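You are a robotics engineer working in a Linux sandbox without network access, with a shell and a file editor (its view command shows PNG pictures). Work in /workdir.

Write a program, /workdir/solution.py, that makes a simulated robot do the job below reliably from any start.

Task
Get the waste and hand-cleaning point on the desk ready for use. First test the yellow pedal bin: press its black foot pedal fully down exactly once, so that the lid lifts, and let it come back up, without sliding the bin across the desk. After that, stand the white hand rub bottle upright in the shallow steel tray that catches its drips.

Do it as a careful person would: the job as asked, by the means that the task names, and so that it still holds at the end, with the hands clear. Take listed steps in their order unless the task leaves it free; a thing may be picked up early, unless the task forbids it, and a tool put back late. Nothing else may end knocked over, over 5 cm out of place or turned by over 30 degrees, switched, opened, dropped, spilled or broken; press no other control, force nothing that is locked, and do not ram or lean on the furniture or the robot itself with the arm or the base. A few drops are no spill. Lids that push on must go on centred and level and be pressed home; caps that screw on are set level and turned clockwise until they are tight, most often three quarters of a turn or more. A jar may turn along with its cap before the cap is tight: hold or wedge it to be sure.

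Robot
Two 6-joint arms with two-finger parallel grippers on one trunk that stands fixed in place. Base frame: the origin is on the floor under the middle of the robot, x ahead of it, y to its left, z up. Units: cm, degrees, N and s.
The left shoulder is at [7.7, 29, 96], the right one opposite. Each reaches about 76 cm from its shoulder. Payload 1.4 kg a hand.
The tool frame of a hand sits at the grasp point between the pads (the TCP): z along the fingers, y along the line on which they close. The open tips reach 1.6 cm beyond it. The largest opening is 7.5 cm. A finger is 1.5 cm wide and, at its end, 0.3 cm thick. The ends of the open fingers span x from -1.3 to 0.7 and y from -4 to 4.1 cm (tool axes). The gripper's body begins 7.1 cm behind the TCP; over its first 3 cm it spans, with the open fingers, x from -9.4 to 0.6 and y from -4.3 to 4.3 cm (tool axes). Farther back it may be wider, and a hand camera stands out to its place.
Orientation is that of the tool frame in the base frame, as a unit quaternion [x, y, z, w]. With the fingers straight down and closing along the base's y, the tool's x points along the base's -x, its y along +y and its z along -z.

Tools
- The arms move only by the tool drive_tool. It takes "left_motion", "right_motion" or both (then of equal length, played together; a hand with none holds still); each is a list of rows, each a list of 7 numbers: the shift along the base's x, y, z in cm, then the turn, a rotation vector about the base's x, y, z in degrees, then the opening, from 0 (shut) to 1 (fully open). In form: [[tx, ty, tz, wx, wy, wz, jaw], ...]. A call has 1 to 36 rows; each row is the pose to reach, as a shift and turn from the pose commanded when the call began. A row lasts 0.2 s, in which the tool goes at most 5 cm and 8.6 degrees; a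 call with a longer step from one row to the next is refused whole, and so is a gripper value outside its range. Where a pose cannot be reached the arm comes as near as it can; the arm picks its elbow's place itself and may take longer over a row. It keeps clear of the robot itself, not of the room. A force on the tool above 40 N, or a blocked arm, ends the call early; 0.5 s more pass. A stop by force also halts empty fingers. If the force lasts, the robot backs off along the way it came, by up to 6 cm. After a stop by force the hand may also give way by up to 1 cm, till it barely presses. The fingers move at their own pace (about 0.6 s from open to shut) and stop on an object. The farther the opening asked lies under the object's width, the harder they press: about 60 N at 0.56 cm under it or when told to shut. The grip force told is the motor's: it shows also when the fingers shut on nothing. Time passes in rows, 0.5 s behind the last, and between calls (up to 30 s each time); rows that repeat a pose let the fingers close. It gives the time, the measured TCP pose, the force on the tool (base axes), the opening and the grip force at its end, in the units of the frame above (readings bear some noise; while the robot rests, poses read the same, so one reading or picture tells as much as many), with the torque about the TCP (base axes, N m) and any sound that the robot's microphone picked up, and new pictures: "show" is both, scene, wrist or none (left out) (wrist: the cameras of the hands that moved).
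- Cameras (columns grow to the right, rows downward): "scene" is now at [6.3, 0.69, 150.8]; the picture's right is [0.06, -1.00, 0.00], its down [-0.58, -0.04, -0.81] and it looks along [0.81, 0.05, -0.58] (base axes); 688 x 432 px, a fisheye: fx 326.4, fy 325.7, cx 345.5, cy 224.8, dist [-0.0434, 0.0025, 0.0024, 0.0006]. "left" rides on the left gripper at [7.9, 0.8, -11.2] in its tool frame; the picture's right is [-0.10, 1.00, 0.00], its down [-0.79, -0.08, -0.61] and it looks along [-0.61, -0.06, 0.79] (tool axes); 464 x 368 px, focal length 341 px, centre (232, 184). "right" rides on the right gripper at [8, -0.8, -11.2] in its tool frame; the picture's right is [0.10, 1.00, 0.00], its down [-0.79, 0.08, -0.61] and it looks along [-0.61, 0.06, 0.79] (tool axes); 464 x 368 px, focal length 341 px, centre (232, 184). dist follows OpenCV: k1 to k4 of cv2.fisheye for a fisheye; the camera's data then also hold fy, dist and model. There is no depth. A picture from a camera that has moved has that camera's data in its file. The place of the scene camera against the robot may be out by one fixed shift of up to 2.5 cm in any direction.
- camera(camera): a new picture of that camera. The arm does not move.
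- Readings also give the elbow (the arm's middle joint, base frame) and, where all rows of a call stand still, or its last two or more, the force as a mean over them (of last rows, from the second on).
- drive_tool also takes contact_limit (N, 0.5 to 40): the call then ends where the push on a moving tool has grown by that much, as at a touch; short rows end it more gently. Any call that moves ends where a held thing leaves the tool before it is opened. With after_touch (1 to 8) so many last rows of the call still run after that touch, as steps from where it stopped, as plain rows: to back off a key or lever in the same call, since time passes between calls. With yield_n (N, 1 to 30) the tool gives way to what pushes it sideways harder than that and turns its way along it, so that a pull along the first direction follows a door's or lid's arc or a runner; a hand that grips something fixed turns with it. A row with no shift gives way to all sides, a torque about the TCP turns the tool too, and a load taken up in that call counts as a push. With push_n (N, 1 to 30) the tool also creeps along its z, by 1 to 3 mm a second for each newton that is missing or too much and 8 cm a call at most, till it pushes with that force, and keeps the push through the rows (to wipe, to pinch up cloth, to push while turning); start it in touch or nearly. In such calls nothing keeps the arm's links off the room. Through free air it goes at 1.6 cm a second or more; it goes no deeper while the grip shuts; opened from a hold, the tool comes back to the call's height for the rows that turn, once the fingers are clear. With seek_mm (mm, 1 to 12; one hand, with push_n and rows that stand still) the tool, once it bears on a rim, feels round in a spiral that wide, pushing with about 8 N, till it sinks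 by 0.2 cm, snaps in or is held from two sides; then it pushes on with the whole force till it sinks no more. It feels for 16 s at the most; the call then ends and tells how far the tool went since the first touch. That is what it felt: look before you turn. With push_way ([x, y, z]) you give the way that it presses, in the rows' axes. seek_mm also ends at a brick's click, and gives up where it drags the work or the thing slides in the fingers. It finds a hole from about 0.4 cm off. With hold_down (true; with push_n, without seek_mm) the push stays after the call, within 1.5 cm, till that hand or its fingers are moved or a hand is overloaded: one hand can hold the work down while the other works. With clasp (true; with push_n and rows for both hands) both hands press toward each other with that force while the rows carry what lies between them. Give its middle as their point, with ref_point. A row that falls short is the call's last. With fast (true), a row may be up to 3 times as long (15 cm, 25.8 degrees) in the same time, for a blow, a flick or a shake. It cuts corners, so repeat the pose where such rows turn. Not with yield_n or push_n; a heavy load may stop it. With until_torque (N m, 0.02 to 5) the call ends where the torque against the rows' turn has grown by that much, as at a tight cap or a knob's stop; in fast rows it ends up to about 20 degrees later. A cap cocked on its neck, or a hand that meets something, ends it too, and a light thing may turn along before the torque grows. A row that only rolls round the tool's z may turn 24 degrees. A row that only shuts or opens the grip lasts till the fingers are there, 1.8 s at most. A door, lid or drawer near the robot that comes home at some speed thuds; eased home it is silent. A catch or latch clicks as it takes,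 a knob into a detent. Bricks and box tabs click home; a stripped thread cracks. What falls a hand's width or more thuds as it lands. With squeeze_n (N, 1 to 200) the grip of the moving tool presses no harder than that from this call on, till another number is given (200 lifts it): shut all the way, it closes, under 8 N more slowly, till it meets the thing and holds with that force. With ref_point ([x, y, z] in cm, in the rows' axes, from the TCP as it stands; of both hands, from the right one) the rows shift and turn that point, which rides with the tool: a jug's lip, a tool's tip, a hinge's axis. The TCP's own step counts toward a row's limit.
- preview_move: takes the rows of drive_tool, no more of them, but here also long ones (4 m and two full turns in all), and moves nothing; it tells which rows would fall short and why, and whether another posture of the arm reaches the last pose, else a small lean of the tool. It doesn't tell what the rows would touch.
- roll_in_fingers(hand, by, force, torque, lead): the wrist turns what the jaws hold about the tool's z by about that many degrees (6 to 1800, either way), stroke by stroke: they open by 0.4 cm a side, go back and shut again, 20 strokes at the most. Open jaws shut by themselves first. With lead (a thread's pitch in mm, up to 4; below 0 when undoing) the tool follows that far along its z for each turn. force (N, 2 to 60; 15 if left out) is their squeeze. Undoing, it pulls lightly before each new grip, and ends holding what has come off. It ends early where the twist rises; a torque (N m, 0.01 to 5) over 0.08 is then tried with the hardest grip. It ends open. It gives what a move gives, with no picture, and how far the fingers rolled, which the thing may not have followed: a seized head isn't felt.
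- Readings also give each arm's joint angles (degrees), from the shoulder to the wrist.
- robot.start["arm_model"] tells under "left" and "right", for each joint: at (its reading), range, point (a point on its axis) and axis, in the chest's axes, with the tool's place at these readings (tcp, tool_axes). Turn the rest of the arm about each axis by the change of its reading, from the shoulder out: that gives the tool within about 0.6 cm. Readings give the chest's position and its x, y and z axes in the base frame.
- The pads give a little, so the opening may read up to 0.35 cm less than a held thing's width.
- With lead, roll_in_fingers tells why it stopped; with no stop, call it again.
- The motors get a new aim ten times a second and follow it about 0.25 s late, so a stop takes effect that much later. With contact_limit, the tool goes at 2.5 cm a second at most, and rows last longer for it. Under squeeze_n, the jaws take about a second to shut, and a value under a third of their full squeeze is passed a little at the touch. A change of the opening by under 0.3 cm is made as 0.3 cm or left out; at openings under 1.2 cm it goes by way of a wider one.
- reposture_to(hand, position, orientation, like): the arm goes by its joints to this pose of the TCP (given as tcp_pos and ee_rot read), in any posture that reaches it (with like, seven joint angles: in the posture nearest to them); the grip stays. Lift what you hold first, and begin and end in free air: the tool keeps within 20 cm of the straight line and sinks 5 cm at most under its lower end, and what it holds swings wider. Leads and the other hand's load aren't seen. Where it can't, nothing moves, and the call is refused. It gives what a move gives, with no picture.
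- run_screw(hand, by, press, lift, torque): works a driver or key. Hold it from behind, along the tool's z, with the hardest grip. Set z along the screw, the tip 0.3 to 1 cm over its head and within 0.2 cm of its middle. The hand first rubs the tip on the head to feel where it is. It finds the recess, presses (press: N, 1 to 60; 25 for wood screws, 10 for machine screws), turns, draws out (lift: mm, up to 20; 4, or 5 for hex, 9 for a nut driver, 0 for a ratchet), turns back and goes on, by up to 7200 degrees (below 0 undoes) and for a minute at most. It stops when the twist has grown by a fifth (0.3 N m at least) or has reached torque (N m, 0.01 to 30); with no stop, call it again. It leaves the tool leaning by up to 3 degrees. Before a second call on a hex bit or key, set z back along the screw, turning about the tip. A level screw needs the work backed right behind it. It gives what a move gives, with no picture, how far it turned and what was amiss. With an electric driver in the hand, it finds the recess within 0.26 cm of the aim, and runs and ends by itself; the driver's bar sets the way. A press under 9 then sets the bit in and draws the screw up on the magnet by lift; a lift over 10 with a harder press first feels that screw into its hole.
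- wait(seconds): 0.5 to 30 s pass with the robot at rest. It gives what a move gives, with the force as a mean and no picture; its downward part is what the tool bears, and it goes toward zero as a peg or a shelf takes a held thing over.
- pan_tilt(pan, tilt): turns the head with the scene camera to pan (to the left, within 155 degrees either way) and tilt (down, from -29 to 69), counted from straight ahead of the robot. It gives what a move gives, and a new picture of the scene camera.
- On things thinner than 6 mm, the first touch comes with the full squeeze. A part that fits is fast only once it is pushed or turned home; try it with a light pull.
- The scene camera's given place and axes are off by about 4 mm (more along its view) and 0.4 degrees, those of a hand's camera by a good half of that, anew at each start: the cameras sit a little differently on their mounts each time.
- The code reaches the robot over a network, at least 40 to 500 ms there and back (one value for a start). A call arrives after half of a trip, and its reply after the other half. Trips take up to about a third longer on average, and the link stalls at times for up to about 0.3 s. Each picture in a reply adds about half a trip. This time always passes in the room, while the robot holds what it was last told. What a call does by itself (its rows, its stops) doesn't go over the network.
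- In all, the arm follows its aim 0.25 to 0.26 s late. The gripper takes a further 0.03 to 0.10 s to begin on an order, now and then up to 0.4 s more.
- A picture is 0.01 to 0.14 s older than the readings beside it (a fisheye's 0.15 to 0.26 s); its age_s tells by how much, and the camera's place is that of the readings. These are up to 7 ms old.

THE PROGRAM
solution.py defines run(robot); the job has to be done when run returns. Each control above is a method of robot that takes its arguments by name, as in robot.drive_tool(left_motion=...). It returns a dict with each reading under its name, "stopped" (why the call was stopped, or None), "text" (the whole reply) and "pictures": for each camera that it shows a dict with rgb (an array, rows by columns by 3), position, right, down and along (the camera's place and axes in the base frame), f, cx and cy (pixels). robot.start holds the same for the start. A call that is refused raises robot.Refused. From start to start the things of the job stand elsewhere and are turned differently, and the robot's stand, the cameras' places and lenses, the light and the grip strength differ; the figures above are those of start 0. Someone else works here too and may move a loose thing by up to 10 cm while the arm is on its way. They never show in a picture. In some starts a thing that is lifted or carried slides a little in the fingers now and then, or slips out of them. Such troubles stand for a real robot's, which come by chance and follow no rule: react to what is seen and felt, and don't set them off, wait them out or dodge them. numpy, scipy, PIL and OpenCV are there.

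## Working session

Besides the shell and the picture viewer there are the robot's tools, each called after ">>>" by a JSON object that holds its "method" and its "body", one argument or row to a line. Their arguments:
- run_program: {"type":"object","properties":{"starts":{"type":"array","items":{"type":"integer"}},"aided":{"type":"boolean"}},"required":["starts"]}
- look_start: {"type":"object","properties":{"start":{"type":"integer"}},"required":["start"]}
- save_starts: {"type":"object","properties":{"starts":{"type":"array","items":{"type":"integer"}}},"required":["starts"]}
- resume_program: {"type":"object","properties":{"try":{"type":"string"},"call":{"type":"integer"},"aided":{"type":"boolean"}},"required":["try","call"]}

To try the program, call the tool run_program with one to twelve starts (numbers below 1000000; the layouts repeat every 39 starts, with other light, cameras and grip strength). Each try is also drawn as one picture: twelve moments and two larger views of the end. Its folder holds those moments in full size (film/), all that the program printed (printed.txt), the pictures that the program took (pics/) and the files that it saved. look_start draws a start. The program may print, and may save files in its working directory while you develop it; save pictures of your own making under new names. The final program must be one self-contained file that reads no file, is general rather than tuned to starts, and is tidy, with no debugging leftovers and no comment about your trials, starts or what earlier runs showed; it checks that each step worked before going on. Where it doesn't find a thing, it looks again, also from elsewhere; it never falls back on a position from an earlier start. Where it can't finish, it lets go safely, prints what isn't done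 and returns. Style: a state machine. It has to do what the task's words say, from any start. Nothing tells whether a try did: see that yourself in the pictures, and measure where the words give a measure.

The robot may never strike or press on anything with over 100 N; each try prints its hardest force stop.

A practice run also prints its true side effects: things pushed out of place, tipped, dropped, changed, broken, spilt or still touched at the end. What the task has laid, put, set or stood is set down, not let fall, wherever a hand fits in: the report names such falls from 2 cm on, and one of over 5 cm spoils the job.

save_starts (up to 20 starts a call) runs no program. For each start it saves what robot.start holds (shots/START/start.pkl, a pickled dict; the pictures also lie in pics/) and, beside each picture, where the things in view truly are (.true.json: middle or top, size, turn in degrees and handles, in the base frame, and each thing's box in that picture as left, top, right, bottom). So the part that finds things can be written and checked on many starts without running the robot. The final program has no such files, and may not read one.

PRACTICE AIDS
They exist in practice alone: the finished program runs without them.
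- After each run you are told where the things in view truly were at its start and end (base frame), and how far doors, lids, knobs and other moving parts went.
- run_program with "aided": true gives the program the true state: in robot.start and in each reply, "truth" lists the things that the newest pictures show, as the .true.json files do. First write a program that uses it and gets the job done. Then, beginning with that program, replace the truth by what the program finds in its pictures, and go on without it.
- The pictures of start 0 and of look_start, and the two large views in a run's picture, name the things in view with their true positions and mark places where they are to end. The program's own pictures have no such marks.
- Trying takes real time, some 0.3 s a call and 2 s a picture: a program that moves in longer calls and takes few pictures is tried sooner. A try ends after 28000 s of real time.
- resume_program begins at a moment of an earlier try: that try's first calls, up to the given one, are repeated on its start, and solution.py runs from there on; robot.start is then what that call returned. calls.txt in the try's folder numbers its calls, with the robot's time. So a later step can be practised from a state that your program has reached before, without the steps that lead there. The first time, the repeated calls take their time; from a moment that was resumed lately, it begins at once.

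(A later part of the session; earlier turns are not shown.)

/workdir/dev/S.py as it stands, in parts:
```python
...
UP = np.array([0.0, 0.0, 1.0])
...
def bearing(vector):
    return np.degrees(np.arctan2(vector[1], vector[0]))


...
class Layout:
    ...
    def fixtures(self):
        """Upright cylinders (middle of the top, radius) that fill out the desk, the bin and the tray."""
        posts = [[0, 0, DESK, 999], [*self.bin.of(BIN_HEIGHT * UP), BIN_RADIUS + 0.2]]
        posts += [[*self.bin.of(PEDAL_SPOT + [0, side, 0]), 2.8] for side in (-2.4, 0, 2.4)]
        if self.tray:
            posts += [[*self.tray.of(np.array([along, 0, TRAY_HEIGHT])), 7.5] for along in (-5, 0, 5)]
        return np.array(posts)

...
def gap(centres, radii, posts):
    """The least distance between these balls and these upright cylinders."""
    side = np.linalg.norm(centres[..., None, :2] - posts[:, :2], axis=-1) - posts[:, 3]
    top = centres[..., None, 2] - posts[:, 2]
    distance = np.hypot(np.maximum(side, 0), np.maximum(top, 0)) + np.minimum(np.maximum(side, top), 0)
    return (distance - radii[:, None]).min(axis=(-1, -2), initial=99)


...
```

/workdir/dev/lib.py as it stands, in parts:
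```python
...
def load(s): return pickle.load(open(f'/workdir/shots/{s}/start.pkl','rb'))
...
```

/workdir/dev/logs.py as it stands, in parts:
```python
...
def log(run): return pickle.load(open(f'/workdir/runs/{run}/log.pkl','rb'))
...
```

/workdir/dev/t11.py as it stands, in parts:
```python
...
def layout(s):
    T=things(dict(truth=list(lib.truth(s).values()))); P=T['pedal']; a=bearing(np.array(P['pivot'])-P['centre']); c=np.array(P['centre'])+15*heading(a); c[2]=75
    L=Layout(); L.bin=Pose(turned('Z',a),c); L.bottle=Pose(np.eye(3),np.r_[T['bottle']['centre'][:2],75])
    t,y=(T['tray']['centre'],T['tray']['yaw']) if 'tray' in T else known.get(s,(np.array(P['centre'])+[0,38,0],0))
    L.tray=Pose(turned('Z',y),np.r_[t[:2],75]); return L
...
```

```bash
cd /workdir/dev && cat src/50_plan.py; cat build.py h_log.py ed.py logs.py tl.py
```

```text
# ---------------------------------------------------------------- choosing hands and ways

STAND_OFF = 8.0      # how far before its goal the hand takes its first close look
PEDAL_STROKE = 2.8
GRIP_POINT = np.array([-0.3, 0.0, -0.5])  # where the bottle's axis crosses the pads, in the tool frame
CARRY_HEIGHT = 3.9


class Layout:
    """Where the things were last seen."""

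    def __init__(self):
        self.bin = self.bottle = self.tray = None

    def fixtures(self):
        """Upright cylinders (middle of the top, radius) that fill out the desk, the bin and the tray."""
        posts = [[0, 0, DESK, 999], [*self.bin.of(BIN_HEIGHT * UP), BIN_RADIUS + 0.2]]
        posts += [[*self.bin.of(PEDAL_SPOT + [0, side, 0]), 2.8] for side in (-2.4, 0, 2.4)]
        if self.tray:
            posts += [[*self.tray.of(np.array([along, 0, TRAY_HEIGHT])), 7.5] for along in (-5, 0, 5)]
        return np.array(posts)

    def bottle_posts(self):
        if not self.bottle:
            return np.zeros((0, 4))
        return np.array([[*self.bottle.of(14.5 * UP), BOTTLE_RADIUS], [*self.bottle.of(BOTTLE_HEIGHT * UP), 2.0]])

    def posts(self):
        return np.concatenate([self.fixtures(), self.bottle_posts()])


def gap(centres, radii, posts):
    """The least distance between these balls and these upright cylinders."""
    side = np.linalg.norm(centres[..., None, :2] - posts[:, :2], axis=-1) - posts[:, 3]
    top = centres[..., None, 2] - posts[:, 2]
    distance = np.hypot(np.maximum(side, 0), np.maximum(top, 0)) + np.minimum(np.maximum(side, top), 0)
    return (distance - radii[:, None]).min(axis=(-1, -2), initial=99)


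def options(*ranges):
    return np.array(list(product(*ranges)), float).T


def reaches(arm, position, rotations):
    """The postures a little short of a position, and merits for the reach that is left beyond it."""
    outward = heading(bearing(position.reshape(-1, 3)[0] - arm.base))
    postures = np.stack([arm.solve(position + farther * outward, rotations) for farther in (-1.5, 0, 1, 2, 3)])
    return np.where(np.isnan(postures[1]), postures[0], postures[1]), 1.5 * np.isfinite(postures[..., 0]).sum(axis=0)


def best(merits):
    merits = np.where(np.isnan(merits), -np.inf, merits)
    return merits.max(), merits.argmax()


def plan_press(arm, layout):
    """The merit and the tool's orientation of this arm's best way to press the pedal."""
    spot = layout.bin.of(PEDAL_SPOT)
    swerve, pitch, roll = options(range(-70, 71, 10), range(16, 69, 4), range(-90, 91, 15))
    rotations = tool_axes(bearing(spot - arm.base) + swerve, pitch, roll)
    touch = spot - rotations @ FINGERTIP
    down, spare = reaches(arm, touch - PEDAL_STROKE * UP, rotations)
    centres, radii = arm.balls(np.stack([arm.solve(touch - STAND_OFF * rotations[..., 2], rotations),
                                         arm.solve(touch, rotations), down]), 0.0)
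    hand = np.linalg.norm(centres[1] - spot, axis=-1) > 6.5
    room = gap(np.where(hand[..., None], centres, 999), radii, layout.fixtures()).min(axis=0)
    to_bottle = gap(centres, radii, layout.bottle_posts()).min(axis=0)
    camera = touch + rotations @ CAMERA_BALLS[0, :3]
    sight = gap(np.linspace(camera, spot, 6, axis=1)[:, :4], np.zeros(4), layout.bottle_posts())
    strain = np.linalg.norm(arm.give(down, -20 * UP)[:, 3:], axis=1)
    merits = (3 * np.minimum(room, 2.0) + 2 * np.minimum(to_bottle, 3.5) + 0.5 * np.minimum(sight, 6.0)
              + 0.5 * np.minimum(camera[:, 2] - spot[2], 4.0) + spare
              - 0.15 * strain - 0.02 * np.abs(swerve) - 0.03 * np.abs(roll))
    merit, k = best(np.where(np.minimum(room, to_bottle) > 0.3, merits, np.nan))
    note('press plan ' + arm.side, merit=merit, way=(swerve[k], pitch[k], roll[k]), room=room[k], bottle=to_bottle[k], elbow=down[k, 2], sight=sight[k], cam=camera[k, 2] - spot[2])
    return merit, rotations[k]


def plan_hold(arm, cap, pitches, posts, eye):
    """For each pitch, the merit and the tool's orientation of the best way to hold the cap there."""
    swerve, pitch = np.meshgrid(np.arange(-60.0, 61.0, 10.0), pitches)
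    rotations = tool_axes(bearing(cap - arm.base) + swerve, pitch)
    position = cap - rotations @ GRIP_POINT
    hold, spare = reaches(arm, position, rotations)
    centres, radii = arm.balls(np.stack([arm.solve(position - STAND_OFF * rotations[..., 2], rotations), hold]), 7.5)
    room = gap(centres, radii, posts).min(axis=0)
    sight = unit(cap - GRIP_HEIGHT * UP - eye)
    to_sight = (np.linalg.norm(np.cross(centres[1] - eye, sight), axis=-1) - radii).min(axis=-1)
    merits = (3 * np.minimum(room, 3.0) + 0.3 * np.minimum(to_sight, 6.0) + spare
              - 0.03 * np.abs(swerve) - 0.03 * np.abs(pitch - 32))
    merits = np.where(room > 0.3, merits, -np.inf)
    return merits.max(axis=1), rotations[np.arange(len(pitches)), merits.argmax(axis=1)]


def plan_grasp(arm, layout, eye):
    """The merit and the tool's orientation of this arm's best grasp for bringing the bottle to the tray."""
    pitches = np.arange(-8.0, 57.0, 4.0)
    (taking, rotations), (setting, _) = (plan_hold(arm, pose.of(GRIP_HEIGHT * UP), pitches, layout.fixtures(), eye)
                                         for pose in (layout.bottle, layout.tray))
    merit, k = best(taking + setting)
    note('grasp plan ' + arm.side, merit=merit, pitch=pitches[k], yaw=bearing(rotations[k][:, 2]))
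    return merit, rotations[k]


def route(arm, goal, posts):
    """Postures that lead from the parked arm to the goal with the most room to spare."""
    position, rotation = arm.tool(goal)
    up, back = options((0, 6, 12, 20), (0, 6, 12, 20))
    vias = arm.solve(position + up[:, None] * UP - back[:, None] * heading(goal[0]), rotation)
    ways = [[arm.parked(via[0]), via, goal] for via in [goal, *vias] if not np.isnan(via).any()]

    def merit(way):
        path = between(way, 3.0)
        room = gap(*arm.balls(path, arm.opening), posts)
        return -np.sum(np.maximum(7 - room, 0) ** 3) - len(path)
    return max(ways, key=merit)


import glob,sys,re
src=''.join(open(f).read() for f in sorted(glob.glob('/workdir/dev/src/*.py')))
open('/workdir/dev/S.py','w').write(src+"\nNOTES={}\ndef note(tag,**k): NOTES[tag]=k\n")
if len(sys.argv)>1:
    if 'final' in sys.argv: src=re.sub(r'(?m)^ *note\(.*\n','',src).rstrip()+'\n'
    open('/workdir/solution.py','w').write(src+''.join('\n\n'+open('/workdir/dev/'+f).read() for f in sys.argv[1:] if f!='final'))
import pickle as _pickle
np.set_printoptions(precision=2, suppress=True, linewidth=200)
LOG = []
class _Spy:
    def __init__(s, robot):
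        s._r = robot; s.start = robot.start; s.Refused = robot.Refused
        LOG.append(('start', {}, dict(robot.start)))
    def __getattr__(s, name):
        f = getattr(s._r, name)
        def call(**k):
            r = f(**k); LOG.append((name, k, dict(r))); return r
        return call
def _plain(x): return [_plain(y) for y in x] if isinstance(x, (list, tuple)) else x
def note(tag, **k):
    f = k.pop('fit', None)
    if f is not None: k['trace'] = [(lambda u: u[f.view.shows(u)])(f.trace(i)[1]) for i in range(len(f.parts))]; k['hidden'] = np.packbits(f.view.hidden)
    LOG.append(('note', tag, {a: _plain(b) for a, b in k.items()}))
MOST_SETBACKS = 3
_run = run
def run(robot):
    try: _run(_Spy(robot))
    finally: _pickle.dump(LOG, open('log.pkl', 'wb'))
def edit(p,*pairs):
    p='/workdir/dev/src/'+p; s=open(p).read()
    for a,b in zip(pairs[::2],pairs[1::2]):
        if isinstance(a,tuple): i=s.index(a[0]); j=s.index(a[1],i) if a[1] else len(s); s=s[:i]+b+s[j:]
        else:
            assert a in s,a; s=s.replace(a,b)
    open(p,'w').write(s)
import pickle,glob,numpy as np
def log(run): return pickle.load(open(f'/workdir/runs/{run}/log.pkl','rb'))
def runs(pat): return sorted([p.split('/')[-2] for p in glob.glob(f'/workdir/runs/{pat}/log.pkl')],key=lambda s:(s[:3],int(s.split('start')[1])))
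def things(*replies):
    out={}
    for r in replies:
        for t in r.get('truth',[]):
            n=t['name']
            k='pedal' if 'pedal' in n else 'bottle' if 'bottle' in n else 'lid' if 'bin lid' in n else 'tray' if 'instrument tray' in n else n
            if k=='tray': t=dict(t); t['centre']=list(t.get('centre',t.get('top'))[:2])+[75]
            out[k]=t
    return out
def surveys(pat):
    for run in runs(pat):
        L=log(run); T=things(*[r for n,_,r in L[:8] if n!='note'])
        for i,(n,k,r) in enumerate(L[:8]):
            if n=='pan_tilt': yield run,r,T
# tl.py run [from_state to_state]: timeline
import sys; from logs import *
from scipy.spatial.transform import Rotation as Rot
np.set_printoptions(precision=1,suppress=True,linewidth=200)
a=sys.argv+[None]*3
for run in runs(a[1]):
    on=a[2] is None; side='right'; print('==',run)
    for n,k,r in log(run):
        if n=='drive_tool': side=[x for x in k if 'motion' in x][0][:-7]
        if n=='note' and k=='state':
            if a[2] and r['state'].startswith(a[2]): on=True
            elif a[3] and r['state'].startswith(a[3]): on=False
            if on: print(r['state'])
        if not on: continue
        if n=='drive_tool':
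            R=Rot.from_quat(r[side+'_ee_rot']).as_matrix()
            print(' ',r['t'],np.array(r[side+'_tcp_pos']),'p%.1f'%-np.degrees(np.arcsin(R[2,2])),np.rint(r[side+'_ft_force']).astype(int),r[side+'_gripper_width'],r['stopped'] or '',*[v for x,v in r.items() if 'sound' in x or 'heard' in x])
        elif n in('camera','pan_tilt'):
            T=things(r); print('   ',list(r['pictures'])[0],*([T['pedal']['now']] if 'pedal' in T else []),*([T['bottle']['centre'],T['bottle']['tilt']] if 'bottle' in T else []))
        elif n=='note' and k=='scan': print('      scan %.2f'%max([f[0] for f in r['fits']],default=0))
        elif n=='note' and k not in('state','survey','lid'): print('     ',k,*[np.round(v,2) if not isinstance(v,str) else v for x,v in r.items() if x not in('trace','hidden') and v is not None])
```

```bash
cd /workdir/dev && cat src/60_job.py
```

```text
# ---------------------------------------------------------------- the job

HEAD_TURNS = ((15, 45), (35, 55), (-10, 38), (55, 45))  # pan from the bin's bearing, and tilt
PARKING = {"left": 70.0, "right": -50.0}                # swing from the bin's bearing
MOST_PUSH, MOST_SETBACKS = 38.0, 10
LID_SHUT, LID_LIFTED, LID_WIDE = 5.0, 40.0, 64.0
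NO_PUSH = np.zeros(3)


class State(Enum):
    CLEAR_VIEW = auto()
    SURVEY = auto()
    AIM_AT_PEDAL = auto()
    PRESS_PEDAL = auto()
    RELEASE_PEDAL = auto()
    REACH_FOR_BOTTLE = auto()
    LIFT_BOTTLE = auto()
    CARRY_BOTTLE = auto()
    SET_BOTTLE_DOWN = auto()
    WITHDRAW = auto()
    END = auto()


def need(found, lack):
    if found is None:
        raise Setback(lack)
    return found


def in_tray(tray, foot, slack):
    return np.all(np.abs((foot - tray.origin) @ tray.rotation)[:2] < TRAY_BED.max(axis=0)[:2] - BOTTLE_RADIUS + slack)


class Job:
    """The state machine. Each state is the method of its name and returns the next state."""

    def __init__(self, robot):
        self.robot, self.layout = robot, Layout()
        self.arms = [Arm(robot, side) for side in PARKING]
        self.arm = None  # the arm that is out at work
        self.ahead, self.head, self.eye = 0.0, None, None
        self.camera_shift = np.zeros(3)
        self.hand_shift = np.zeros(3)  # where the working arm finds things, against the head camera
        self.holding = self.pedal_pressed = self.bin_tested = self.bottle_placed = False

    def run(self):
        state, setbacks = State.CLEAR_VIEW, 0
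        while state is not State.END:
            note('state', state=state.name)
            try:
                state = getattr(self, state.name.lower())()
            except (Setback, self.robot.Refused) as setback:
                print(f"{state.name}: {setback}")
                state, setbacks = State.WITHDRAW, setbacks + 1
            if setbacks > MOST_SETBACKS + 2 * (state is State.WITHDRAW):
                state = State.END
        if not self.bin_tested:
            print("Not done: the pedal bin has not passed its test.")
        if not self.bottle_placed:
            print("Not done: the bottle does not stand in the tray.")

    # ---- looking

    def look(self, turn=HEAD_TURNS[0]):
        """A picture of the head camera, with the arms masked out."""
        head = {"pan": float(np.clip(self.ahead + turn[0], -150, 150)), "tilt": turn[1]}
        reply = self.robot.camera(camera="scene") if head == self.head else self.robot.pan_tilt(**head)
        view = View(reply["pictures"]["scene"], self.camera_shift)
        self.head, self.eye = head, view.eye
        for arm in self.arms:
            centres, radii = arm.balls(arm.now, arm.opening)
            view.cover_balls(centres, radii + 1.5)
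        return view

    def seek(self, find, *where):
        """What find makes of the first head position from which it sees its thing, or None."""
        found = (find(self.look(turn), *where) for turn in HEAD_TURNS)
        return next((thing for thing in found if thing is not None), None)

    def track(self, view, find, pose, solid):
        """Where a thing is now. Only while it is hidden is it taken to have stayed."""
        hidden = view.shows(view.project(pose.of(solid))).mean() < 0.8
        return need(find(view, pose.origin, 12) or (pose if hidden else None), "a thing has left its place")

    def send_out(self, plans, goal):
        """Bring the arm with the best plan before goal(rotation), and make sure that the bottle has stayed."""
        layout = self.layout
        (merit, rotation), arm = max(zip(plans, self.arms), key=lambda pair: pair[0][0])
        if merit == -np.inf:
            raise Setback("neither hand has a free way there")
        self.arm = arm
        arm.move(route(arm, arm.solve(goal(rotation) - STAND_OFF * rotation[:, 2], rotation), layout.posts()))
        if layout.bottle:
            before, layout.bottle = layout.bottle, self.track(self.look(), find_bottle, layout.bottle, BOTTLE[0])
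            if np.linalg.norm(layout.bottle.origin - before.origin) > 2.0:
                raise Setback("the bottle has been moved")
            layout.bottle = before
        return rotation

    # ---- states

    def clear_view(self):
        view = View(self.robot.start["pictures"]["scene"])
        patch = yellow_patch(view)
        for pan in (0, 60, -60):
            if patch is None:
                view = self.look((pan, 35))
                patch = yellow_patch(view)
        if patch is not None:
            self.ahead = bearing(view.rays(patch.mean(axis=0)))
        for arm in self.arms:
            arm.move([arm.parked(arm.aim[0]), arm.parked(self.ahead + PARKING[arm.side])])
        return State.SURVEY

    def survey(self):
        layout = self.layout
        found = need(self.seek(find_bin), "the bin is not to be seen")
        rise = (DESK - found.origin[2]) * UP
        self.camera_shift = self.camera_shift + rise
        layout.bin = found._replace(origin=found.origin + rise)
        layout.bottle = self.seek(find_bottle, layout.bin.of(PEDAL_SPOT), 60)
        layout.tray = self.seek(find_tray, layout.bin.of(PEDAL_SPOT), 60)
        note('survey', bin=layout.bin, bottle=layout.bottle, tray=layout.tray)
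        if not self.pedal_pressed:
            return State.AIM_AT_PEDAL
        need(layout.bottle, "the bottle is not to be seen")
        need(layout.tray, "the tray is not to be seen")
        self.bottle_placed = in_tray(layout.tray, layout.bottle.origin, 0.8)
        return State.END if self.bottle_placed else State.REACH_FOR_BOTTLE

    def aim_at_pedal(self):
        spot = self.layout.bin.of(PEDAL_SPOT)
        rotation = self.send_out([plan_press(arm, self.layout) for arm in self.arms], lambda axes: spot - axes @ FINGERTIP)
        arm, seen = self.arm, np.zeros(6)
        arm.grip(0.0)
        for before, play in ((UP - 3 * rotation[:, 2], 1.4), (1.2 * UP, 0.4), (1.2 * UP, 0.25)):
            seen = need(sight_pedal(arm.look(), arm.position, self.layout.bin, seen, play),
                        "the hand does not see the pedal")
            arm.go(spot + before + seen[:3] - rotation @ FINGERTIP, twisted(seen[3:]) @ rotation, pace=1.5)
            arm.settle()
        return State.PRESS_PEDAL

    def bear_down(self, force, position, rotation):
        """Push straight down from the height that the fingertips have now. Gives how far they sank."""
        arm, height = self.arm, self.arm.position[2]
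        arm.go(np.array([*position[:2], height]), rotation, push=-force * UP, pace=0.7)
        return height - arm.position[2]

    def press_pedal(self):
        arm = self.arm
        arm.shift(-1.7 * UP, pace=0.4)
        touch, force, lid = arm.tool(arm.aim), 5.0, 0.0
        for _ in range(40):
            sank = self.bear_down(force, *touch)
            if touch[0][2] - arm.position[2] > 1.5:
                before, lid = lid, lid_angle(self.look(), self.layout.bin) or lid
                self.pedal_pressed |= lid > LID_LIFTED
                if before > LID_WIDE and lid < before + 2:
                    break
            note('press', force=force, sank=sank, lid=lid)
            force += 3.0 * (sank < 0.4)
            if force > MOST_PUSH:
                break
        return State.RELEASE_PEDAL

    def release_pedal(self):
        arm = self.arm
        down = arm.tool(arm.aim)
        for force in np.linspace(-arm.push[2], 0, 4)[1:]:
            self.bear_down(force, *down)
        arm.shift((PEDAL_STROKE + 1) * UP, pace=0.15)
        lid = need(self.seek(lid_angle, self.layout.bin), "the lid is not to be seen")
        self.bin_tested = self.pedal_pressed and lid < LID_SHUT
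        return State.WITHDRAW

    def reach_for_bottle(self):
        seen = self.layout.bottle
        cap = seen.of(GRIP_HEIGHT * UP)
        rotation = self.send_out([plan_grasp(arm, self.layout, self.eye) for arm in self.arms], lambda axes: cap - axes @ GRIP_POINT)
        arm = self.arm
        arm.grip(1.0)
        for before, play in ((4.5, 3.0), (0.0, 1.5), (0.0, 1.0)):
            seen = need(sight_bottle(arm.look(), seen, play), "the hand does not see the bottle")
            axes = seen.rotation @ rotation
            arm.go(seen.of(GRIP_HEIGHT * UP) - axes @ (GRIP_POINT + [0, 0, before]), axes, pace=1.5)
            arm.settle()
        self.held = Pose(arm.rotation, arm.position).inverse() @ seen
        return State.LIFT_BOTTLE

    def lift_bottle(self):
        arm = self.arm
        arm.grip(0.0)
        if abs(arm.opening - 2 * CAP_RADIUS) > 0.5:
            raise Setback("the fingers missed the cap")
        self.holding = True
        self.pick, self.pick_place = Pose(arm.rotation, arm.position), self.layout.bottle.origin
        self.held = self.first_held = self.sight_held(1.0)
        arm.shift(0.5 * UP, push=BOTTLE_WEIGHT * UP, pace=0.7)
        self.bring(self.pick_place + CARRY_HEIGHT * UP, 0.0, pace=1.0)
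        return State.CARRY_BOTTLE

    def sight_held(self, play):
        """The bottle's pose in the tool frame."""
        tool = Pose(self.arm.rotation, self.arm.position)
        return tool.inverse() @ need(sight_bottle(self.arm.look(), tool @ self.held, play), "the bottle is not in the hand")

    def bring(self, foot, turn, **options):
        """Hold the bottle upright with its foot here, turned so far from how it was picked up."""
        spin = turned("Z", turn)
        tool = Pose(spin @ self.pick.rotation, self.pick.origin + foot - self.pick_place) @ self.first_held @ self.held.inverse()
        self.arm.go(tool.origin, tool.rotation, **options)
        self.turn = turn

    def carry_bottle(self):
        arm, layout, fingers = self.arm, self.layout, self.pick.rotation[:, 2]
        self.held = self.sight_held(2.0)
        _, (way,) = plan_hold(arm, layout.tray.of(GRIP_HEIGHT * UP), [-np.degrees(np.arcsin(fingers[2]))], layout.fixtures(), self.eye)
        foot = layout.tray.of(CARRY_HEIGHT * UP)
        arm.settle(0.4)
        self.bring(foot, bearing(way[:, 2]) - bearing(fingers), pace=2.0)
        arm.settle(0.3)
        view = self.look()
        view.cover([BOTTLE[0] + foot], 3)
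        before, layout.tray = layout.tray, need(find_tray(view, foot, 12), "the tray is not to be seen")
        return State.CARRY_BOTTLE if np.linalg.norm(layout.tray.origin - before.origin) > 1.0 else State.SET_BOTTLE_DOWN

    def set_bottle_down(self):
        self.held = self.sight_held(2.0)
        self.lower(self.layout.tray.of(TRAY_FLOOR * UP))
        self.look()
        self.arm.grip(1.0)
        self.holding = False
        return State.WITHDRAW

    def lower(self, foot):
        self.bring(foot, self.turn, pace=0.6)
        self.arm.shift(-0.3 * UP, push=NO_PUSH, pace=0.6)
        self.layout.bottle = Pose(np.eye(3), foot)

    def withdraw(self):
        arm = self.arm
        if arm:
            if self.holding and arm.opening > CAP_RADIUS:
                self.holding = False
                self.bring(self.pick_place + CARRY_HEIGHT * UP, 0.0, push=BOTTLE_WEIGHT * UP, pace=2.0)
                self.lower(self.pick_place)
            if arm.opening > 1.0:
                arm.grip(1.0)
            self.holding = False
            arm.shift(-STAND_OFF * arm.rotation[:, 2], push=NO_PUSH, pace=2.0)
            arm.move([*route(arm, arm.aim, self.layout.posts())[::-1], arm.parked(self.ahead + PARKING[arm.side])])
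            self.arm = None
        return State.SURVEY


def run(robot):
    Job(robot).run()
```

```bash
cd /workdir/dev && cat t11.py; python3 - <<'E'
import json,glob,collections
c=collections.Counter()
for s in range(39):
    names=set()
    for f in glob.glob(f'/workdir/shots/{s}/pics/*.true.json'):
        d=json.load(open(f))
        for t in (d if isinstance(d,list) else d.get('things',[])): names.add(t['name'])
    c.update(names)
print(c)
E
python3 tl.py '013_start47' PRESS WITHDRAW | head -60
```

```text
from vis import *; import lib,time
from logs import *
class R: pass
known={0:([69.9,28.9],12),5:([61.2,-42.4],-137)}
def layout(s):
    T=things(dict(truth=list(lib.truth(s).values()))); P=T['pedal']; a=bearing(np.array(P['pivot'])-P['centre']); c=np.array(P['centre'])+15*heading(a); c[2]=75
    L=Layout(); L.bin=Pose(turned('Z',a),c); L.bottle=Pose(np.eye(3),np.r_[T['bottle']['centre'][:2],75])
    t,y=(T['tray']['centre'],T['tray']['yaw']) if 'tray' in T else known.get(s,(np.array(P['centre'])+[0,38,0],0))
    L.tray=Pose(turned('Z',y),np.r_[t[:2],75]); return L
if __name__=='__main__':
  for s in range(39):
    r=R(); r.start=lib.load(s); arms=[Arm(r,h) for h in('left','right')]; L=layout(s); t=time.time()
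    m,rot,a=max([(*plan_press(a,L),a) for a in arms],key=lambda x:x[0]); N=NOTES['press plan '+a.side]; posts=np.r_[L.fixtures(),L.bottle_posts()]
    a.opening=0; w=route(a,a.solve(L.bin.of(PEDAL_SPOT)-9.6*rot[:,2],rot),posts); g=gap(*a.balls(between(w,2),0),posts).min()
    m2,rot,b=max([(*plan_grasp(a,L,np.array([5,0,149])),a) for a in arms],key=lambda x:x[0]); M=NOTES['grasp plan '+b.side]
    b.opening=7.5; w=route(b,b.solve(L.bottle.of(17.6*UP)-8*rot[:,2],rot),posts); g2=gap(*b.balls(between(w,2),7.5),posts).min()
    print(s,a.side[0],np.array(N['way']).astype(int),'%.1f %.1f el%.0f s%.0f c%.0f way%.1f'%(N['room'],N['bottle'],N['elbow'],N['sight'],N['cam'],g),'|',b.side[0],'%.1f p%.0f y%.0f way%.1f'%(m2,M['pitch'],M['yaw'],g2))
  print(time.time()-t)
Counter({'soiled waste bin pedal': 39, 'hand rub bottle': 39, 'instrument tray': 38, 'soiled waste bin': 3, 'soiled waste bin lid': 3, 'treatment plan sheet': 1})
== 013_start47
PRESS_PEDAL
  42.0 [59.3 36.1 81.4] p41.8 [-4  0  4] 0.0 
  44.0 [59.1 36.3 81.4] p42.5 [1 0 3] 0.0 
      press 5.0 0.06 0.0
  45.9 [59.  36.2 81.2] p42.7 [ 0 -1  8] 0.0 
      press 8.0 0.17 0.0
  48.0 [59.  36.3 81. ] p42.4 [ 0 -1 12] 0.0 
      press 11.0 0.2 0.0
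  50.0 [59.  36.4 80.8] p42.3 [-2  1 15] 0.0 
      press 14.0 0.24 0.0
  51.9 [58.6 36.3 79.7] p43.1 [ 2  2 14] 0.0 
      press 17.0 1.08 0.0
  53.5 [58.5 36.3 78. ] p43.4 [ 4  2 12] 0.0  click
    scene 6.5 [37.9, 38.6, 84.5] 0
      press 17.0 1.63 67.0
  55.9 [58.5 36.3 77.8] p43.2 [-3 -1 21] 0.0 
    scene 6.5 [37.9, 38.6, 84.5] 0
RELEASE_PEDAL
  59.2 [58.7 36.4 78.1] p42.6 [-3  0 15] 0.0 
  62.0 [58.8 36.3 78.4] p42.3 [-3  0  6] 0.0 
  64.7 [58.9 36.4 78.6] p42.5 [-3  0  1] 0.0 
  71.2 [58.7 36.3 81.5] p43.5 [ 1 -1 -3] 0.0  thud
    scene -0.0 [37.9, 38.6, 84.5] 0
```

```bash
cd /workdir/dev && python3 tl.py '013_start47' REACH | cut -c1-170 | head -130
```

```text
== 013_start47
REACH_FOR_BOTTLE
      grasp plan left 19.96 32.0 15.76
      grasp plan right -inf -8.0 75.85
  92.6 [30.9 36.8 96.8] p31.4 [0 1 3] 0.0 
    scene -0.0 [37.9, 38.6, 84.5] 0
      scan 0.26
  96.2 [30.9 36.9 96.8] p31.4 [0 1 2] 7.51 
    left -0.0 [37.9, 38.6, 84.5] 0
      cap 0.76 [1.] [ 0.4 -0.1  1.1 -0.5 -2.7]
  98.9 [33.8 37.9 95.2] p29.8 [ 0 -1  2] 7.51 
  100.2 [33.7 37.7 95.6] p29.0 [2 2 1] 7.51 
  101.6 [33.6 37.6 95.2] p29.8 [ 1  0 -1] 7.51 
    left -0.0 [37.9, 38.6, 84.5] 0
      cap 0.74 [1.] [ 0.1  0.1 -0.1 -0.4  1.9]
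  104.3 [37.4 38.6 92.9] p31.6 [-3  0 -1] 7.51 
  105.7 [37.7 38.8 93.3] p31.2 [-1 -2  0] 7.51 
  107.1 [37.5 38.9 93. ] p31.6 [-1 -1  0] 7.51 
    left -0.0 [37.9, 38.6, 84.5] 0
      cap 0.54 [0.9] [ 0.2  0.2 -0.2 -0.2  1.3]
  109.2 [37.5 39.  92.4] p33.5 [-1 -1 -1] 7.51 
  110.6 [37.8 39.  92.9] p32.8 [ 0 -1 -3] 7.51 
LIFT_BOTTLE
  113.1 [37.9 38.9 93. ] p33.0 [ 1  0 -1] 3.33 
    left -0.0 [37.9, 38.7, 84.5] 0
      cap 0.6 [1.] [-0.1  0.1 -0.   0.3 -0.6]
  116.7 [38.2 39.  94.2] p31.1 [ 0  0 -9] 3.33 
  118.6 [38.6 38.9 97.7] p30.9 [ 1  0 -8] 3.33 
CARRY_BOTTLE
    left -0.0 [38.6, 38.9, 89.1] 2
      cap 0.53 [1.] [-0.  -0.   0.   0.1 -1. ]
  120.9 [39.1 39.4 99.5] p26.7 [-2 -1 -1] 0.0 stopped in row 3 (left hand): the held thing left the tool; the commanded pose is now the measured one
WITHDRAW
  123.1 [ 32.1  37.5 103. ] p26.5 [ 0  1 -3] 0.0 
  128.3 [  0.4  55.6 101.2] p78.1 [-1  4  1] 0.0 
SURVEY
    scene -0.0 [38.2, 38.7, 84.5] 0
      bin [0.9 1.  1. ]
    scene -0.0 [38.2, 38.7, 84.5] 0
      scan 0.43
    scene -0.0 [38.2, 38.7, 84.5] 0
      scan 0.69
REACH_FOR_BOTTLE
      grasp plan left 19.99 32.0 15.79
      grasp plan right -inf -8.0 65.64
  140.7 [30.6 37.  96.4] p31.8 [2 1 2] 0.0 
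    scene -0.0 [38.2, 38.7, 84.5] 0
      scan 0.18
  144.3 [30.6 37.  96.3] p31.5 [2 1 3] 7.51 
    left -0.0 [38.2, 38.7, 84.5] 0
      cap 0.74 [1.] [ 0.3 -0.1  1.1 -0.5 -2.9]
  147.0 [33.9 37.8 95.1] p29.7 [-1 -1  1] 7.51 
  148.4 [34.  37.8 95.4] p29.7 [ 2  0 -1] 7.51 
    left -0.0 [38.2, 38.7, 84.5] 0
      cap 0.76 [1.] [ 0.1  0.1 -0.1 -0.4  1.9]
  151.1 [37.8 38.7 93. ] p31.4 [-2 -2  1] 7.51 
    left -0.0 [38.2, 38.7, 84.5] 0
      cap 0.57 [0.9] [ 0.2  0.2 -0.2 -0.3  1.3]
  153.2 [38.  39.1 92.9] p32.6 [-3 -2 -2] 7.51 
LIFT_BOTTLE
  155.9 [38.1 39.1 93. ] p32.7 [-2  0  1] 3.33 
    left -0.0 [38.2, 38.9, 84.5] 0
      cap 0.61 [1.] [-0.2  0.1 -0.1  0.6 -0.5]
  159.7 [40.2 39.8 97.5] p24.5 [ 0  0 -1] 0.0 stopped in row 10 (left hand): the held thing left the tool; the commanded pose is now the measured one
WITHDRAW
  161.9 [ 33.   38.1 100.8] p24.7 [ 1  0 -2] 0.0 
  167.0 [  0.5  55.5 100.8] p78.7 [0 3 1] 0.0 
SURVEY
    scene -0.0 [38.7, 39.0, 84.5] 0
      bin [0.9 1.  1. ]
    scene -0.0 [38.7, 39.0, 84.5] 0
      scan 0.43
    scene -0.0 [38.7, 39.0, 84.5] 0
      scan 0.69
REACH_FOR_BOTTLE
      grasp plan left 20.02 32.0 16.15
      grasp plan right -inf -8.0 65.45
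  179.4 [31.5 37.3 96.7] p31.5 [1 0 3] 0.0 
    scene -0.0 [38.7, 39.0, 84.5] 0
      scan 0.23
  183.0 [31.4 37.3 96.4] p31.6 [2 2 1] 7.51 
    left -0.0 [38.7, 39.0, 84.5] 0
      cap 0.72 [1.] [ 0.4 -0.2  1.1 -0.6 -2.5]
  185.7 [34.4 38.  95.2] p30.2 [ 0 -1  1] 7.51 
  187.1 [34.5 38.  95.3] p29.7 [ 2 -1  0] 7.51 
    left -0.0 [38.7, 39.0, 84.5] 0
      cap 0.77 [1.] [ 0.1  0.2 -0.1 -0.3  1.4]
  189.8 [38.1 39.3 93. ] p31.3 [-3  0  0] 7.51 
  191.2 [38.6 39.3 93.3] p30.9 [-3  0 -2] 7.51 
  192.5 [38.3 39.2 93.2] p31.0 [2 0 2] 7.51 
    left -0.0 [38.7, 39.0, 84.5] 0
      cap 0.55 [0.9] [ 0.2  0.1 -0.2 -0.2  1.3]
  194.6 [38.4 39.3 92.8] p32.9 [-2  1 -1] 7.51 
LIFT_BOTTLE
  197.3 [38.6 39.3 93. ] p32.8 [1 1 1] 3.33 
    left -0.0 [38.6, 39.1, 84.5] 0
      cap 0.62 [1.] [-0.3  0.1 -0.2  0.8 -0.4]
  201.1 [38.8 39.2 94. ] p31.3 [ 3  2 -6] 3.33 
  203.1 [38.8 39.1 97.6] p31.1 [ 0  1 -8] 3.33 
CARRY_BOTTLE
    left -0.0 [38.9, 39.2, 89.0] 1
      cap 0.51 [0.9] [ 0.  -0.   0.   0.4 -0.9]
  205.5 [38.7 39.5 97.1] p32.5 [-2 -3 -6] 3.33 
  209.1 [44.1 60.7 97.1] p33.0 [-4 -4 -6] 3.33 
  210.5 [44.  60.5 97. ] p33.4 [-2 -3 -5] 3.33 
    scene -0.0 [44.0, 59.8, 87.8] 2
      scan 0.49
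SET_BOTTLE_DOWN
    left -0.0 [44.0, 59.8, 87.8] 2
      cap 0.54 [0.9] [ 0.1  0.  -0.3 -1.1  2.4]
  214.7 [44.  60.4 94. ] p31.1 [-1  1 -2] 3.33 
  217.9 [44.  60.4 93.8] p30.7 [-1  0  4] 3.33 
    scene -0.0 [44.3, 60.0, 84.9] 0
  220.7 [44.  60.5 93.9] p30.5 [ 0 -1  0] 7.51 
WITHDRAW
  224.2 [40.3 39.1 99.8] p21.6 [3 0 2] 7.51 
  227.1 [40.5 39.2 95.4] p22.2 [1 1 1] 7.51 
  230.0 [38.3 38.8 91.2] p30.5 [0 0 3] 7.51 
  232.2 [31.4 36.8 95.2] p31.1 [2 1 1] 7.51 
  237.2 [ 0.2 54.7 99.3] p78.4 [-1  4  3] 7.51 
SURVEY
    scene -0.0 [44.3, 60.1, 84.9] 0
      bin [1. 1. 1.]
    scene -0.0 [44.3, 60.1, 84.9] 0
      scan 0.54
    scene -0.0 [44.3, 60.1, 84.9] 0
      scan 0.42
```

```bash
cd /workdir/dev && python3 tl.py '01[23]*' PRESS RELEASE | grep -v '^  [0-9].*[0-9] $' | grep -v 'press.* 0.0$' | cut -c1-150; python3 - <<'E'
from logs import *
L=log('013_start47')
for n,k,r in L:
    if n=='drive_tool' and any('click' in str(v) for x,v in r.items() if x!='pictures' and x!='text'): print({x:v for x,v in r.items() if x not in('pictures','truth')}); break
E
```

```text
== 012_start39
== 012_start40
PRESS_PEDAL
  43.0 [ 62.  -18.1  78. ] p44.3 [ 5  1 13] 0.0  click
    scene 5.9 [59.2, 4.9, 84.5] 0
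      press 17.0 1.4 55.0
    scene 6.5 [59.2, 4.9, 84.5] 0
      press 17.0 0.57 68.0
    scene 6.5 [59.2, 4.9, 84.5] 0
== 012_start56
== 013_start39
PRESS_PEDAL
  47.5 [71.9 -9.8 79.6] p29.6 [-3 -1 14] 0.0  click
    scene 4.5 [66.0, 3.1, 84.5] 0
      press 14.0 0.96 43.0
    scene 6.5 [66.0, 3.1, 84.5] 0
      press 14.0 1.03 67.0
    scene 6.5 [66.0, 3.1, 84.5] 0
== 013_start41
PRESS_PEDAL
  52.3 [ 68.9 -15.4  77.9] p45.3 [ 1  1 11] 0.0  click
    scene 6.5 [60.9, -3.3, 84.5] 0
      press 14.0 1.3 66.0
    scene 6.5 [60.9, -3.3, 84.5] 0
      press 14.0 0.22 68.0
    scene 6.5 [60.9, -3.3, 84.5] 0
== 013_start44
PRESS_PEDAL
  39.8 [ 35.9 -67.9  78.9] p44.3 [ 2 -2 13] 0.0  click
    scene 4.3 [38.7, -54.7, 84.5] 0
      press 17.0 0.99 43.0
    scene 6.5 [38.7, -54.7, 84.5] 0
      press 17.0 1.02 68.0
    scene 6.5 [38.7, -54.7, 84.5] 0
== 013_start47
PRESS_PEDAL
  53.5 [58.5 36.3 78. ] p43.4 [ 4  2 12] 0.0  click
    scene 6.5 [37.9, 38.6, 84.5] 0
      press 17.0 1.63 67.0
    scene 6.5 [37.9, 38.6, 84.5] 0
== 013_start56
PRESS_PEDAL
  46.3 [ 54.5 -12.9  78.7] p43.4 [ 2  0 12] 0.0  click
    scene 5.4 [54.7, 4.4, 84.5] 0
      press 17.0 1.21 53.0
    scene 6.5 [54.7, 4.4, 84.5] 0
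      press 17.0 0.87 68.0
    scene 6.5 [54.7, 4.4, 84.5] 0
== 013_start67
PRESS_PEDAL
  41.2 [ 57.7 -19.3  78. ] p43.3 [ 3  0 14] 0.0  click
    scene 6.5 [56.0, -11.0, 84.5] 0
      press 17.0 1.58 65.0
    scene 6.5 [56.0, -11.0, 84.5] 0
      press 17.0 0.17 67.0
    scene 6.5 [56.0, -11.0, 84.5] 0
== 013_start70
PRESS_PEDAL
  49.2 [ 63.2 -18.   77.3] p45.6 [ 5  1 11] 0.0  click
    scene 6.5 [75.7, 0.7, 84.5] 0
      press 17.0 1.73 67.0
    scene 6.5 [75.7, 0.7, 84.5] 0
== 013_start72
{'stopped': None, 'text': "t: 53.5\nleft_tcp_pos: [58.55, 36.27, 78.05]\nleft_ee_rot: [-0.296, 0.869, 0.11, 0.38]\nleft_ft_force: [4.2, 1.9, 11.7]\nleft_ft_torque: [0.26, -0.04, 0.02]\nleft_gripper_width: 0.0\nleft_finger_force: 34.7\nleft_joint angles: [-1.6, 45.6, 0.0, 98.4, -5.5, 113.6, 27.0]\nleft_elbow: [26.79, 30.61, 114.51]\nright_tcp_pos: [30.52, -38.22, 101.01]\nright_ee_rot: [0.158, 0.981, -0.019, 0.106]\nright_ft_force: [1.7, 0.2, 0.2]\nright_ft_torque: [-0.02, 0.02, 0.03]\nright_gripper_width: 7.51\nright_finger_force: 0.1\nright_joint angles: [-18.4, -4.4, 0.0, 101.1, 70.9, 90.2, -0.1]\nright_elbow: [6.02, -29.99, 122.3]\nleft joints allow a turn about the tool's z of: [150.0, -90.0]\nchest position: [-0.01, -0.01, 96.0]\nchest axes: [[1.0, 0.0, 0.0001], [0.0, 1.0, 0.0001], [-0.0001, -0.0001, 1.0]]\nhead pan, tilt: [46.4, 45.0]\nheard: click", 't': 53.5, 'left_tcp_pos': [58.55, 36.27, 78.05], 'left_ee_rot': [-0.296, 0.869, 0.11, 0.38], 'left_ft_force': [4.2, 1.9, 11.7], 'left_ft_torque': [0.26, -0.04, 0.02], 'left_gripper_width': 0.0, 'left_finger_force': 34.7, 'left_joint angles': [-1.6, 45.6, 0.0, 98.4, -5.5, 113.6, 27.0], 'left_elbow': [26.79, 30.61, 114.51], 'right_tcp_pos': [30.52, -38.22, 101.01], 'right_ee_rot': [0.158, 0.981, -0.019, 0.106], 'right_ft_force': [1.7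, 0.2, 0.2], 'right_ft_torque': [-0.02, 0.02, 0.03], 'right_gripper_width': 7.51, 'right_finger_force': 0.1, 'right_joint angles': [-18.4, -4.4, 0.0, 101.1, 70.9, 90.2, -0.1], 'right_elbow': [6.02, -29.99, 122.3], "left joints allow a turn about the tool's z of": [150.0, -90.0], 'chest position': [-0.01, -0.01, 96.0], 'chest axes': [[1.0, 0.0, 0.0001], [0.0, 1.0, 0.0001], [-0.0001, -0.0001, 1.0]], 'head pan, tilt': [46.4, 45.0], 'heard': 'click'}
```

```bash
cd /workdir/dev && cat > /tmp/q.py <<'E'
import sys; sys.path.insert(0,'/workdir/dev')
from t11 import *
for s in range(39):
    L=layout(s); P=np.linspace(L.bottle.origin,L.tray.origin,40)+3*UP
    g=gap(P[:,None],np.array([3.4]),L.fixtures()[1:5])
    b=(L.bottle.origin-L.bin.origin)@L.bin.rotation; t=(L.tray.origin-L.bin.origin)@L.bin.rotation
    print(s,'gap %.1f start %.1f'%(g.min(),g[0]),'dist %.0f'%np.linalg.norm(P[0]-P[-1]),np.rint(b[:2]),np.rint(t[:2]),np.rint(L.bottle.origin[:2]),np.rint(L.tray.origin[:2]), 'trayyaw %.0f'%((bearing(L.tray.rotation[:,0])-bearing(L.bin.rotation[:,0]))%180))
E
python3 /tmp/q.py
```

```text
0 gap 6.7 start 6.7 dist 26 [-22.  13.] [-17.  39.] [66.  3.] [70. 29.] trayyaw 10
1 gap 13.6 start 13.6 dist 15 [-18.  23.] [-23.  37.] [59.  5.] [54. 19.] trayyaw 171
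2 gap 6.8 start 6.8 dist 18 [-24.  11.] [-23.  29.] [61. -3.] [62. 14.] trayyaw 143
3 gap 10.3 start 10.3 dist 14 [-8. 25.] [-6. 38.] [62.  2.] [64. 15.] trayyaw 2
4 gap 9.4 start 9.4 dist 19 [-18.  18.] [-7. 33.] [59.  9.] [69. 26.] trayyaw 14
5 gap 6.1 start 6.1 dist 26 [-24.  10.] [-18.  35.] [ 39. -55.] [ 61. -42.] trayyaw 90
6 gap 6.8 start 6.8 dist 32 [-21.  14.] [-14.  46.] [50.  2.] [59. 34.] trayyaw 125
7 gap 12.0 start 12.0 dist 26 [-24.  18.] [-13.  42.] [53.  8.] [62. 32.] trayyaw 55
8 gap 12.9 start 14.5 dist 22 [-29.  18.] [-9. 28.] [38. 39.] [44. 60.] trayyaw 52
9 gap 8.0 start 8.0 dist 14 [-15.  18.] [-17.  33.] [57. 17.] [54. 31.] trayyaw 178
10 gap 1.5 start 1.5 dist 30 [-18.   9.] [-9. 38.] [55. -5.] [63. 24.] trayyaw 30
11 gap 3.2 start 3.2 dist 25 [-20.  10.] [-20.  35.] [64. -8.] [64. 17.] trayyaw 59
12 gap 11.9 start 11.9 dist 18 [-10.  26.] [-4. 42.] [65.  6.] [70. 23.] trayyaw 83
13 gap 4.1 start 4.1 dist 20 [-8. 18.] [-8. 39.] [64. -7.] [66. 13.] trayyaw 127
14 gap 8.7 start 8.7 dist 19 [-25.  14.] [-15.  31.] [64.  0.] [73. 18.] trayyaw 19
15 gap 6.0 start 6.0 dist 28 [-22.  13.] [-13.  39.] [56.  7.] [61. 34.] trayyaw 174
16 gap 7.5 start 7.5 dist 21 [-19.  15.] [-11.  35.] [55.  8.] [62. 28.] trayyaw 72
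17 gap 8.3 start 8.3 dist 14 [-16.  18.] [-10.  30.] [55.  4.] [60. 17.] trayyaw 171
18 gap 7.9 start 7.9 dist 25 [-21.  15.] [-17.  40.] [57.  6.] [60. 31.] trayyaw 146
19 gap 6.3 start 6.3 dist 19 [-11.  19.] [-8. 38.] [57. -4.] [61. 14.] trayyaw 45
20 gap 8.7 start 8.7 dist 29 [-22.  16.] [-14.  43.] [59. -3.] [68. 25.] trayyaw 25
21 gap 9.8 start 9.8 dist 14 [-18.  18.] [-19.  33.] [58. 10.] [55. 24.] trayyaw 175
22 gap 12.6 start 12.6 dist 27 [-22.  20.] [-13.  45.] [58.  4.] [65. 29.] trayyaw 165
23 gap 12.4 start 12.4 dist 19 [-25.  18.] [-25.  38.] [52. -0.] [51. 19.] trayyaw 81
24 gap 5.4 start 5.4 dist 25 [-19.  13.] [-16.  38.] [ 62. -13.] [68. 11.] trayyaw 3
25 gap 6.8 start 6.8 dist 22 [-24.  11.] [-27.  33.] [49. 42.] [32. 57.] trayyaw 85
26 gap 10.3 start 18.4 dist 21 [-23.  25.] [-3. 26.] [50. 16.] [71. 17.] trayyaw 144
27 gap 6.5 start 6.5 dist 20 [-9. 20.] [-18.  38.] [67.  7.] [58. 24.] trayyaw 140
28 gap 0.3 start 0.3 dist 35 [-19.   8.] [-5. 40.] [ 56. -11.] [70. 21.] trayyaw 86
29 gap 10.1 start 10.1 dist 19 [-17.  19.] [-11.  37.] [50.  0.] [58. 17.] trayyaw 68
30 gap 10.1 start 10.7 dist 16 [-17.  20.] [-3. 28.] [54.  5.] [68. 12.] trayyaw 84
31 gap 3.6 start 3.6 dist 28 [-5. 19.] [-17.  43.] [76.  1.] [64. 26.] trayyaw 138
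32 gap 12.7 start 12.7 dist 22 [-15.  24.] [-13.  46.] [64. 17.] [65. 39.] trayyaw 29
33 gap 2.4 start 2.4 dist 32 [-22.   7.] [-19.  39.] [ 34. -54.] [ 60. -35.] trayyaw 126
34 gap 9.1 start 9.1 dist 18 [-11.  22.] [-6. 39.] [62. -1.] [67. 16.] trayyaw 157
35 gap 4.1 start 4.1 dist 21 [-6. 19.] [-17.  37.] [66.  3.] [56. 21.] trayyaw 93
36 gap 7.6 start 15.7 dist 17 [-20.  24.] [-4. 23.] [53. 15.] [69. 14.] trayyaw 0
37 gap 14.5 start 19.4 dist 16 [-33.  21.] [-18.  24.] [54. -3.] [69. -0.] trayyaw 92
38 gap 4.6 start 4.6 dist 26 [-7. 19.] [-15.  44.] [60. -6.] [53. 20.] trayyaw 75
```

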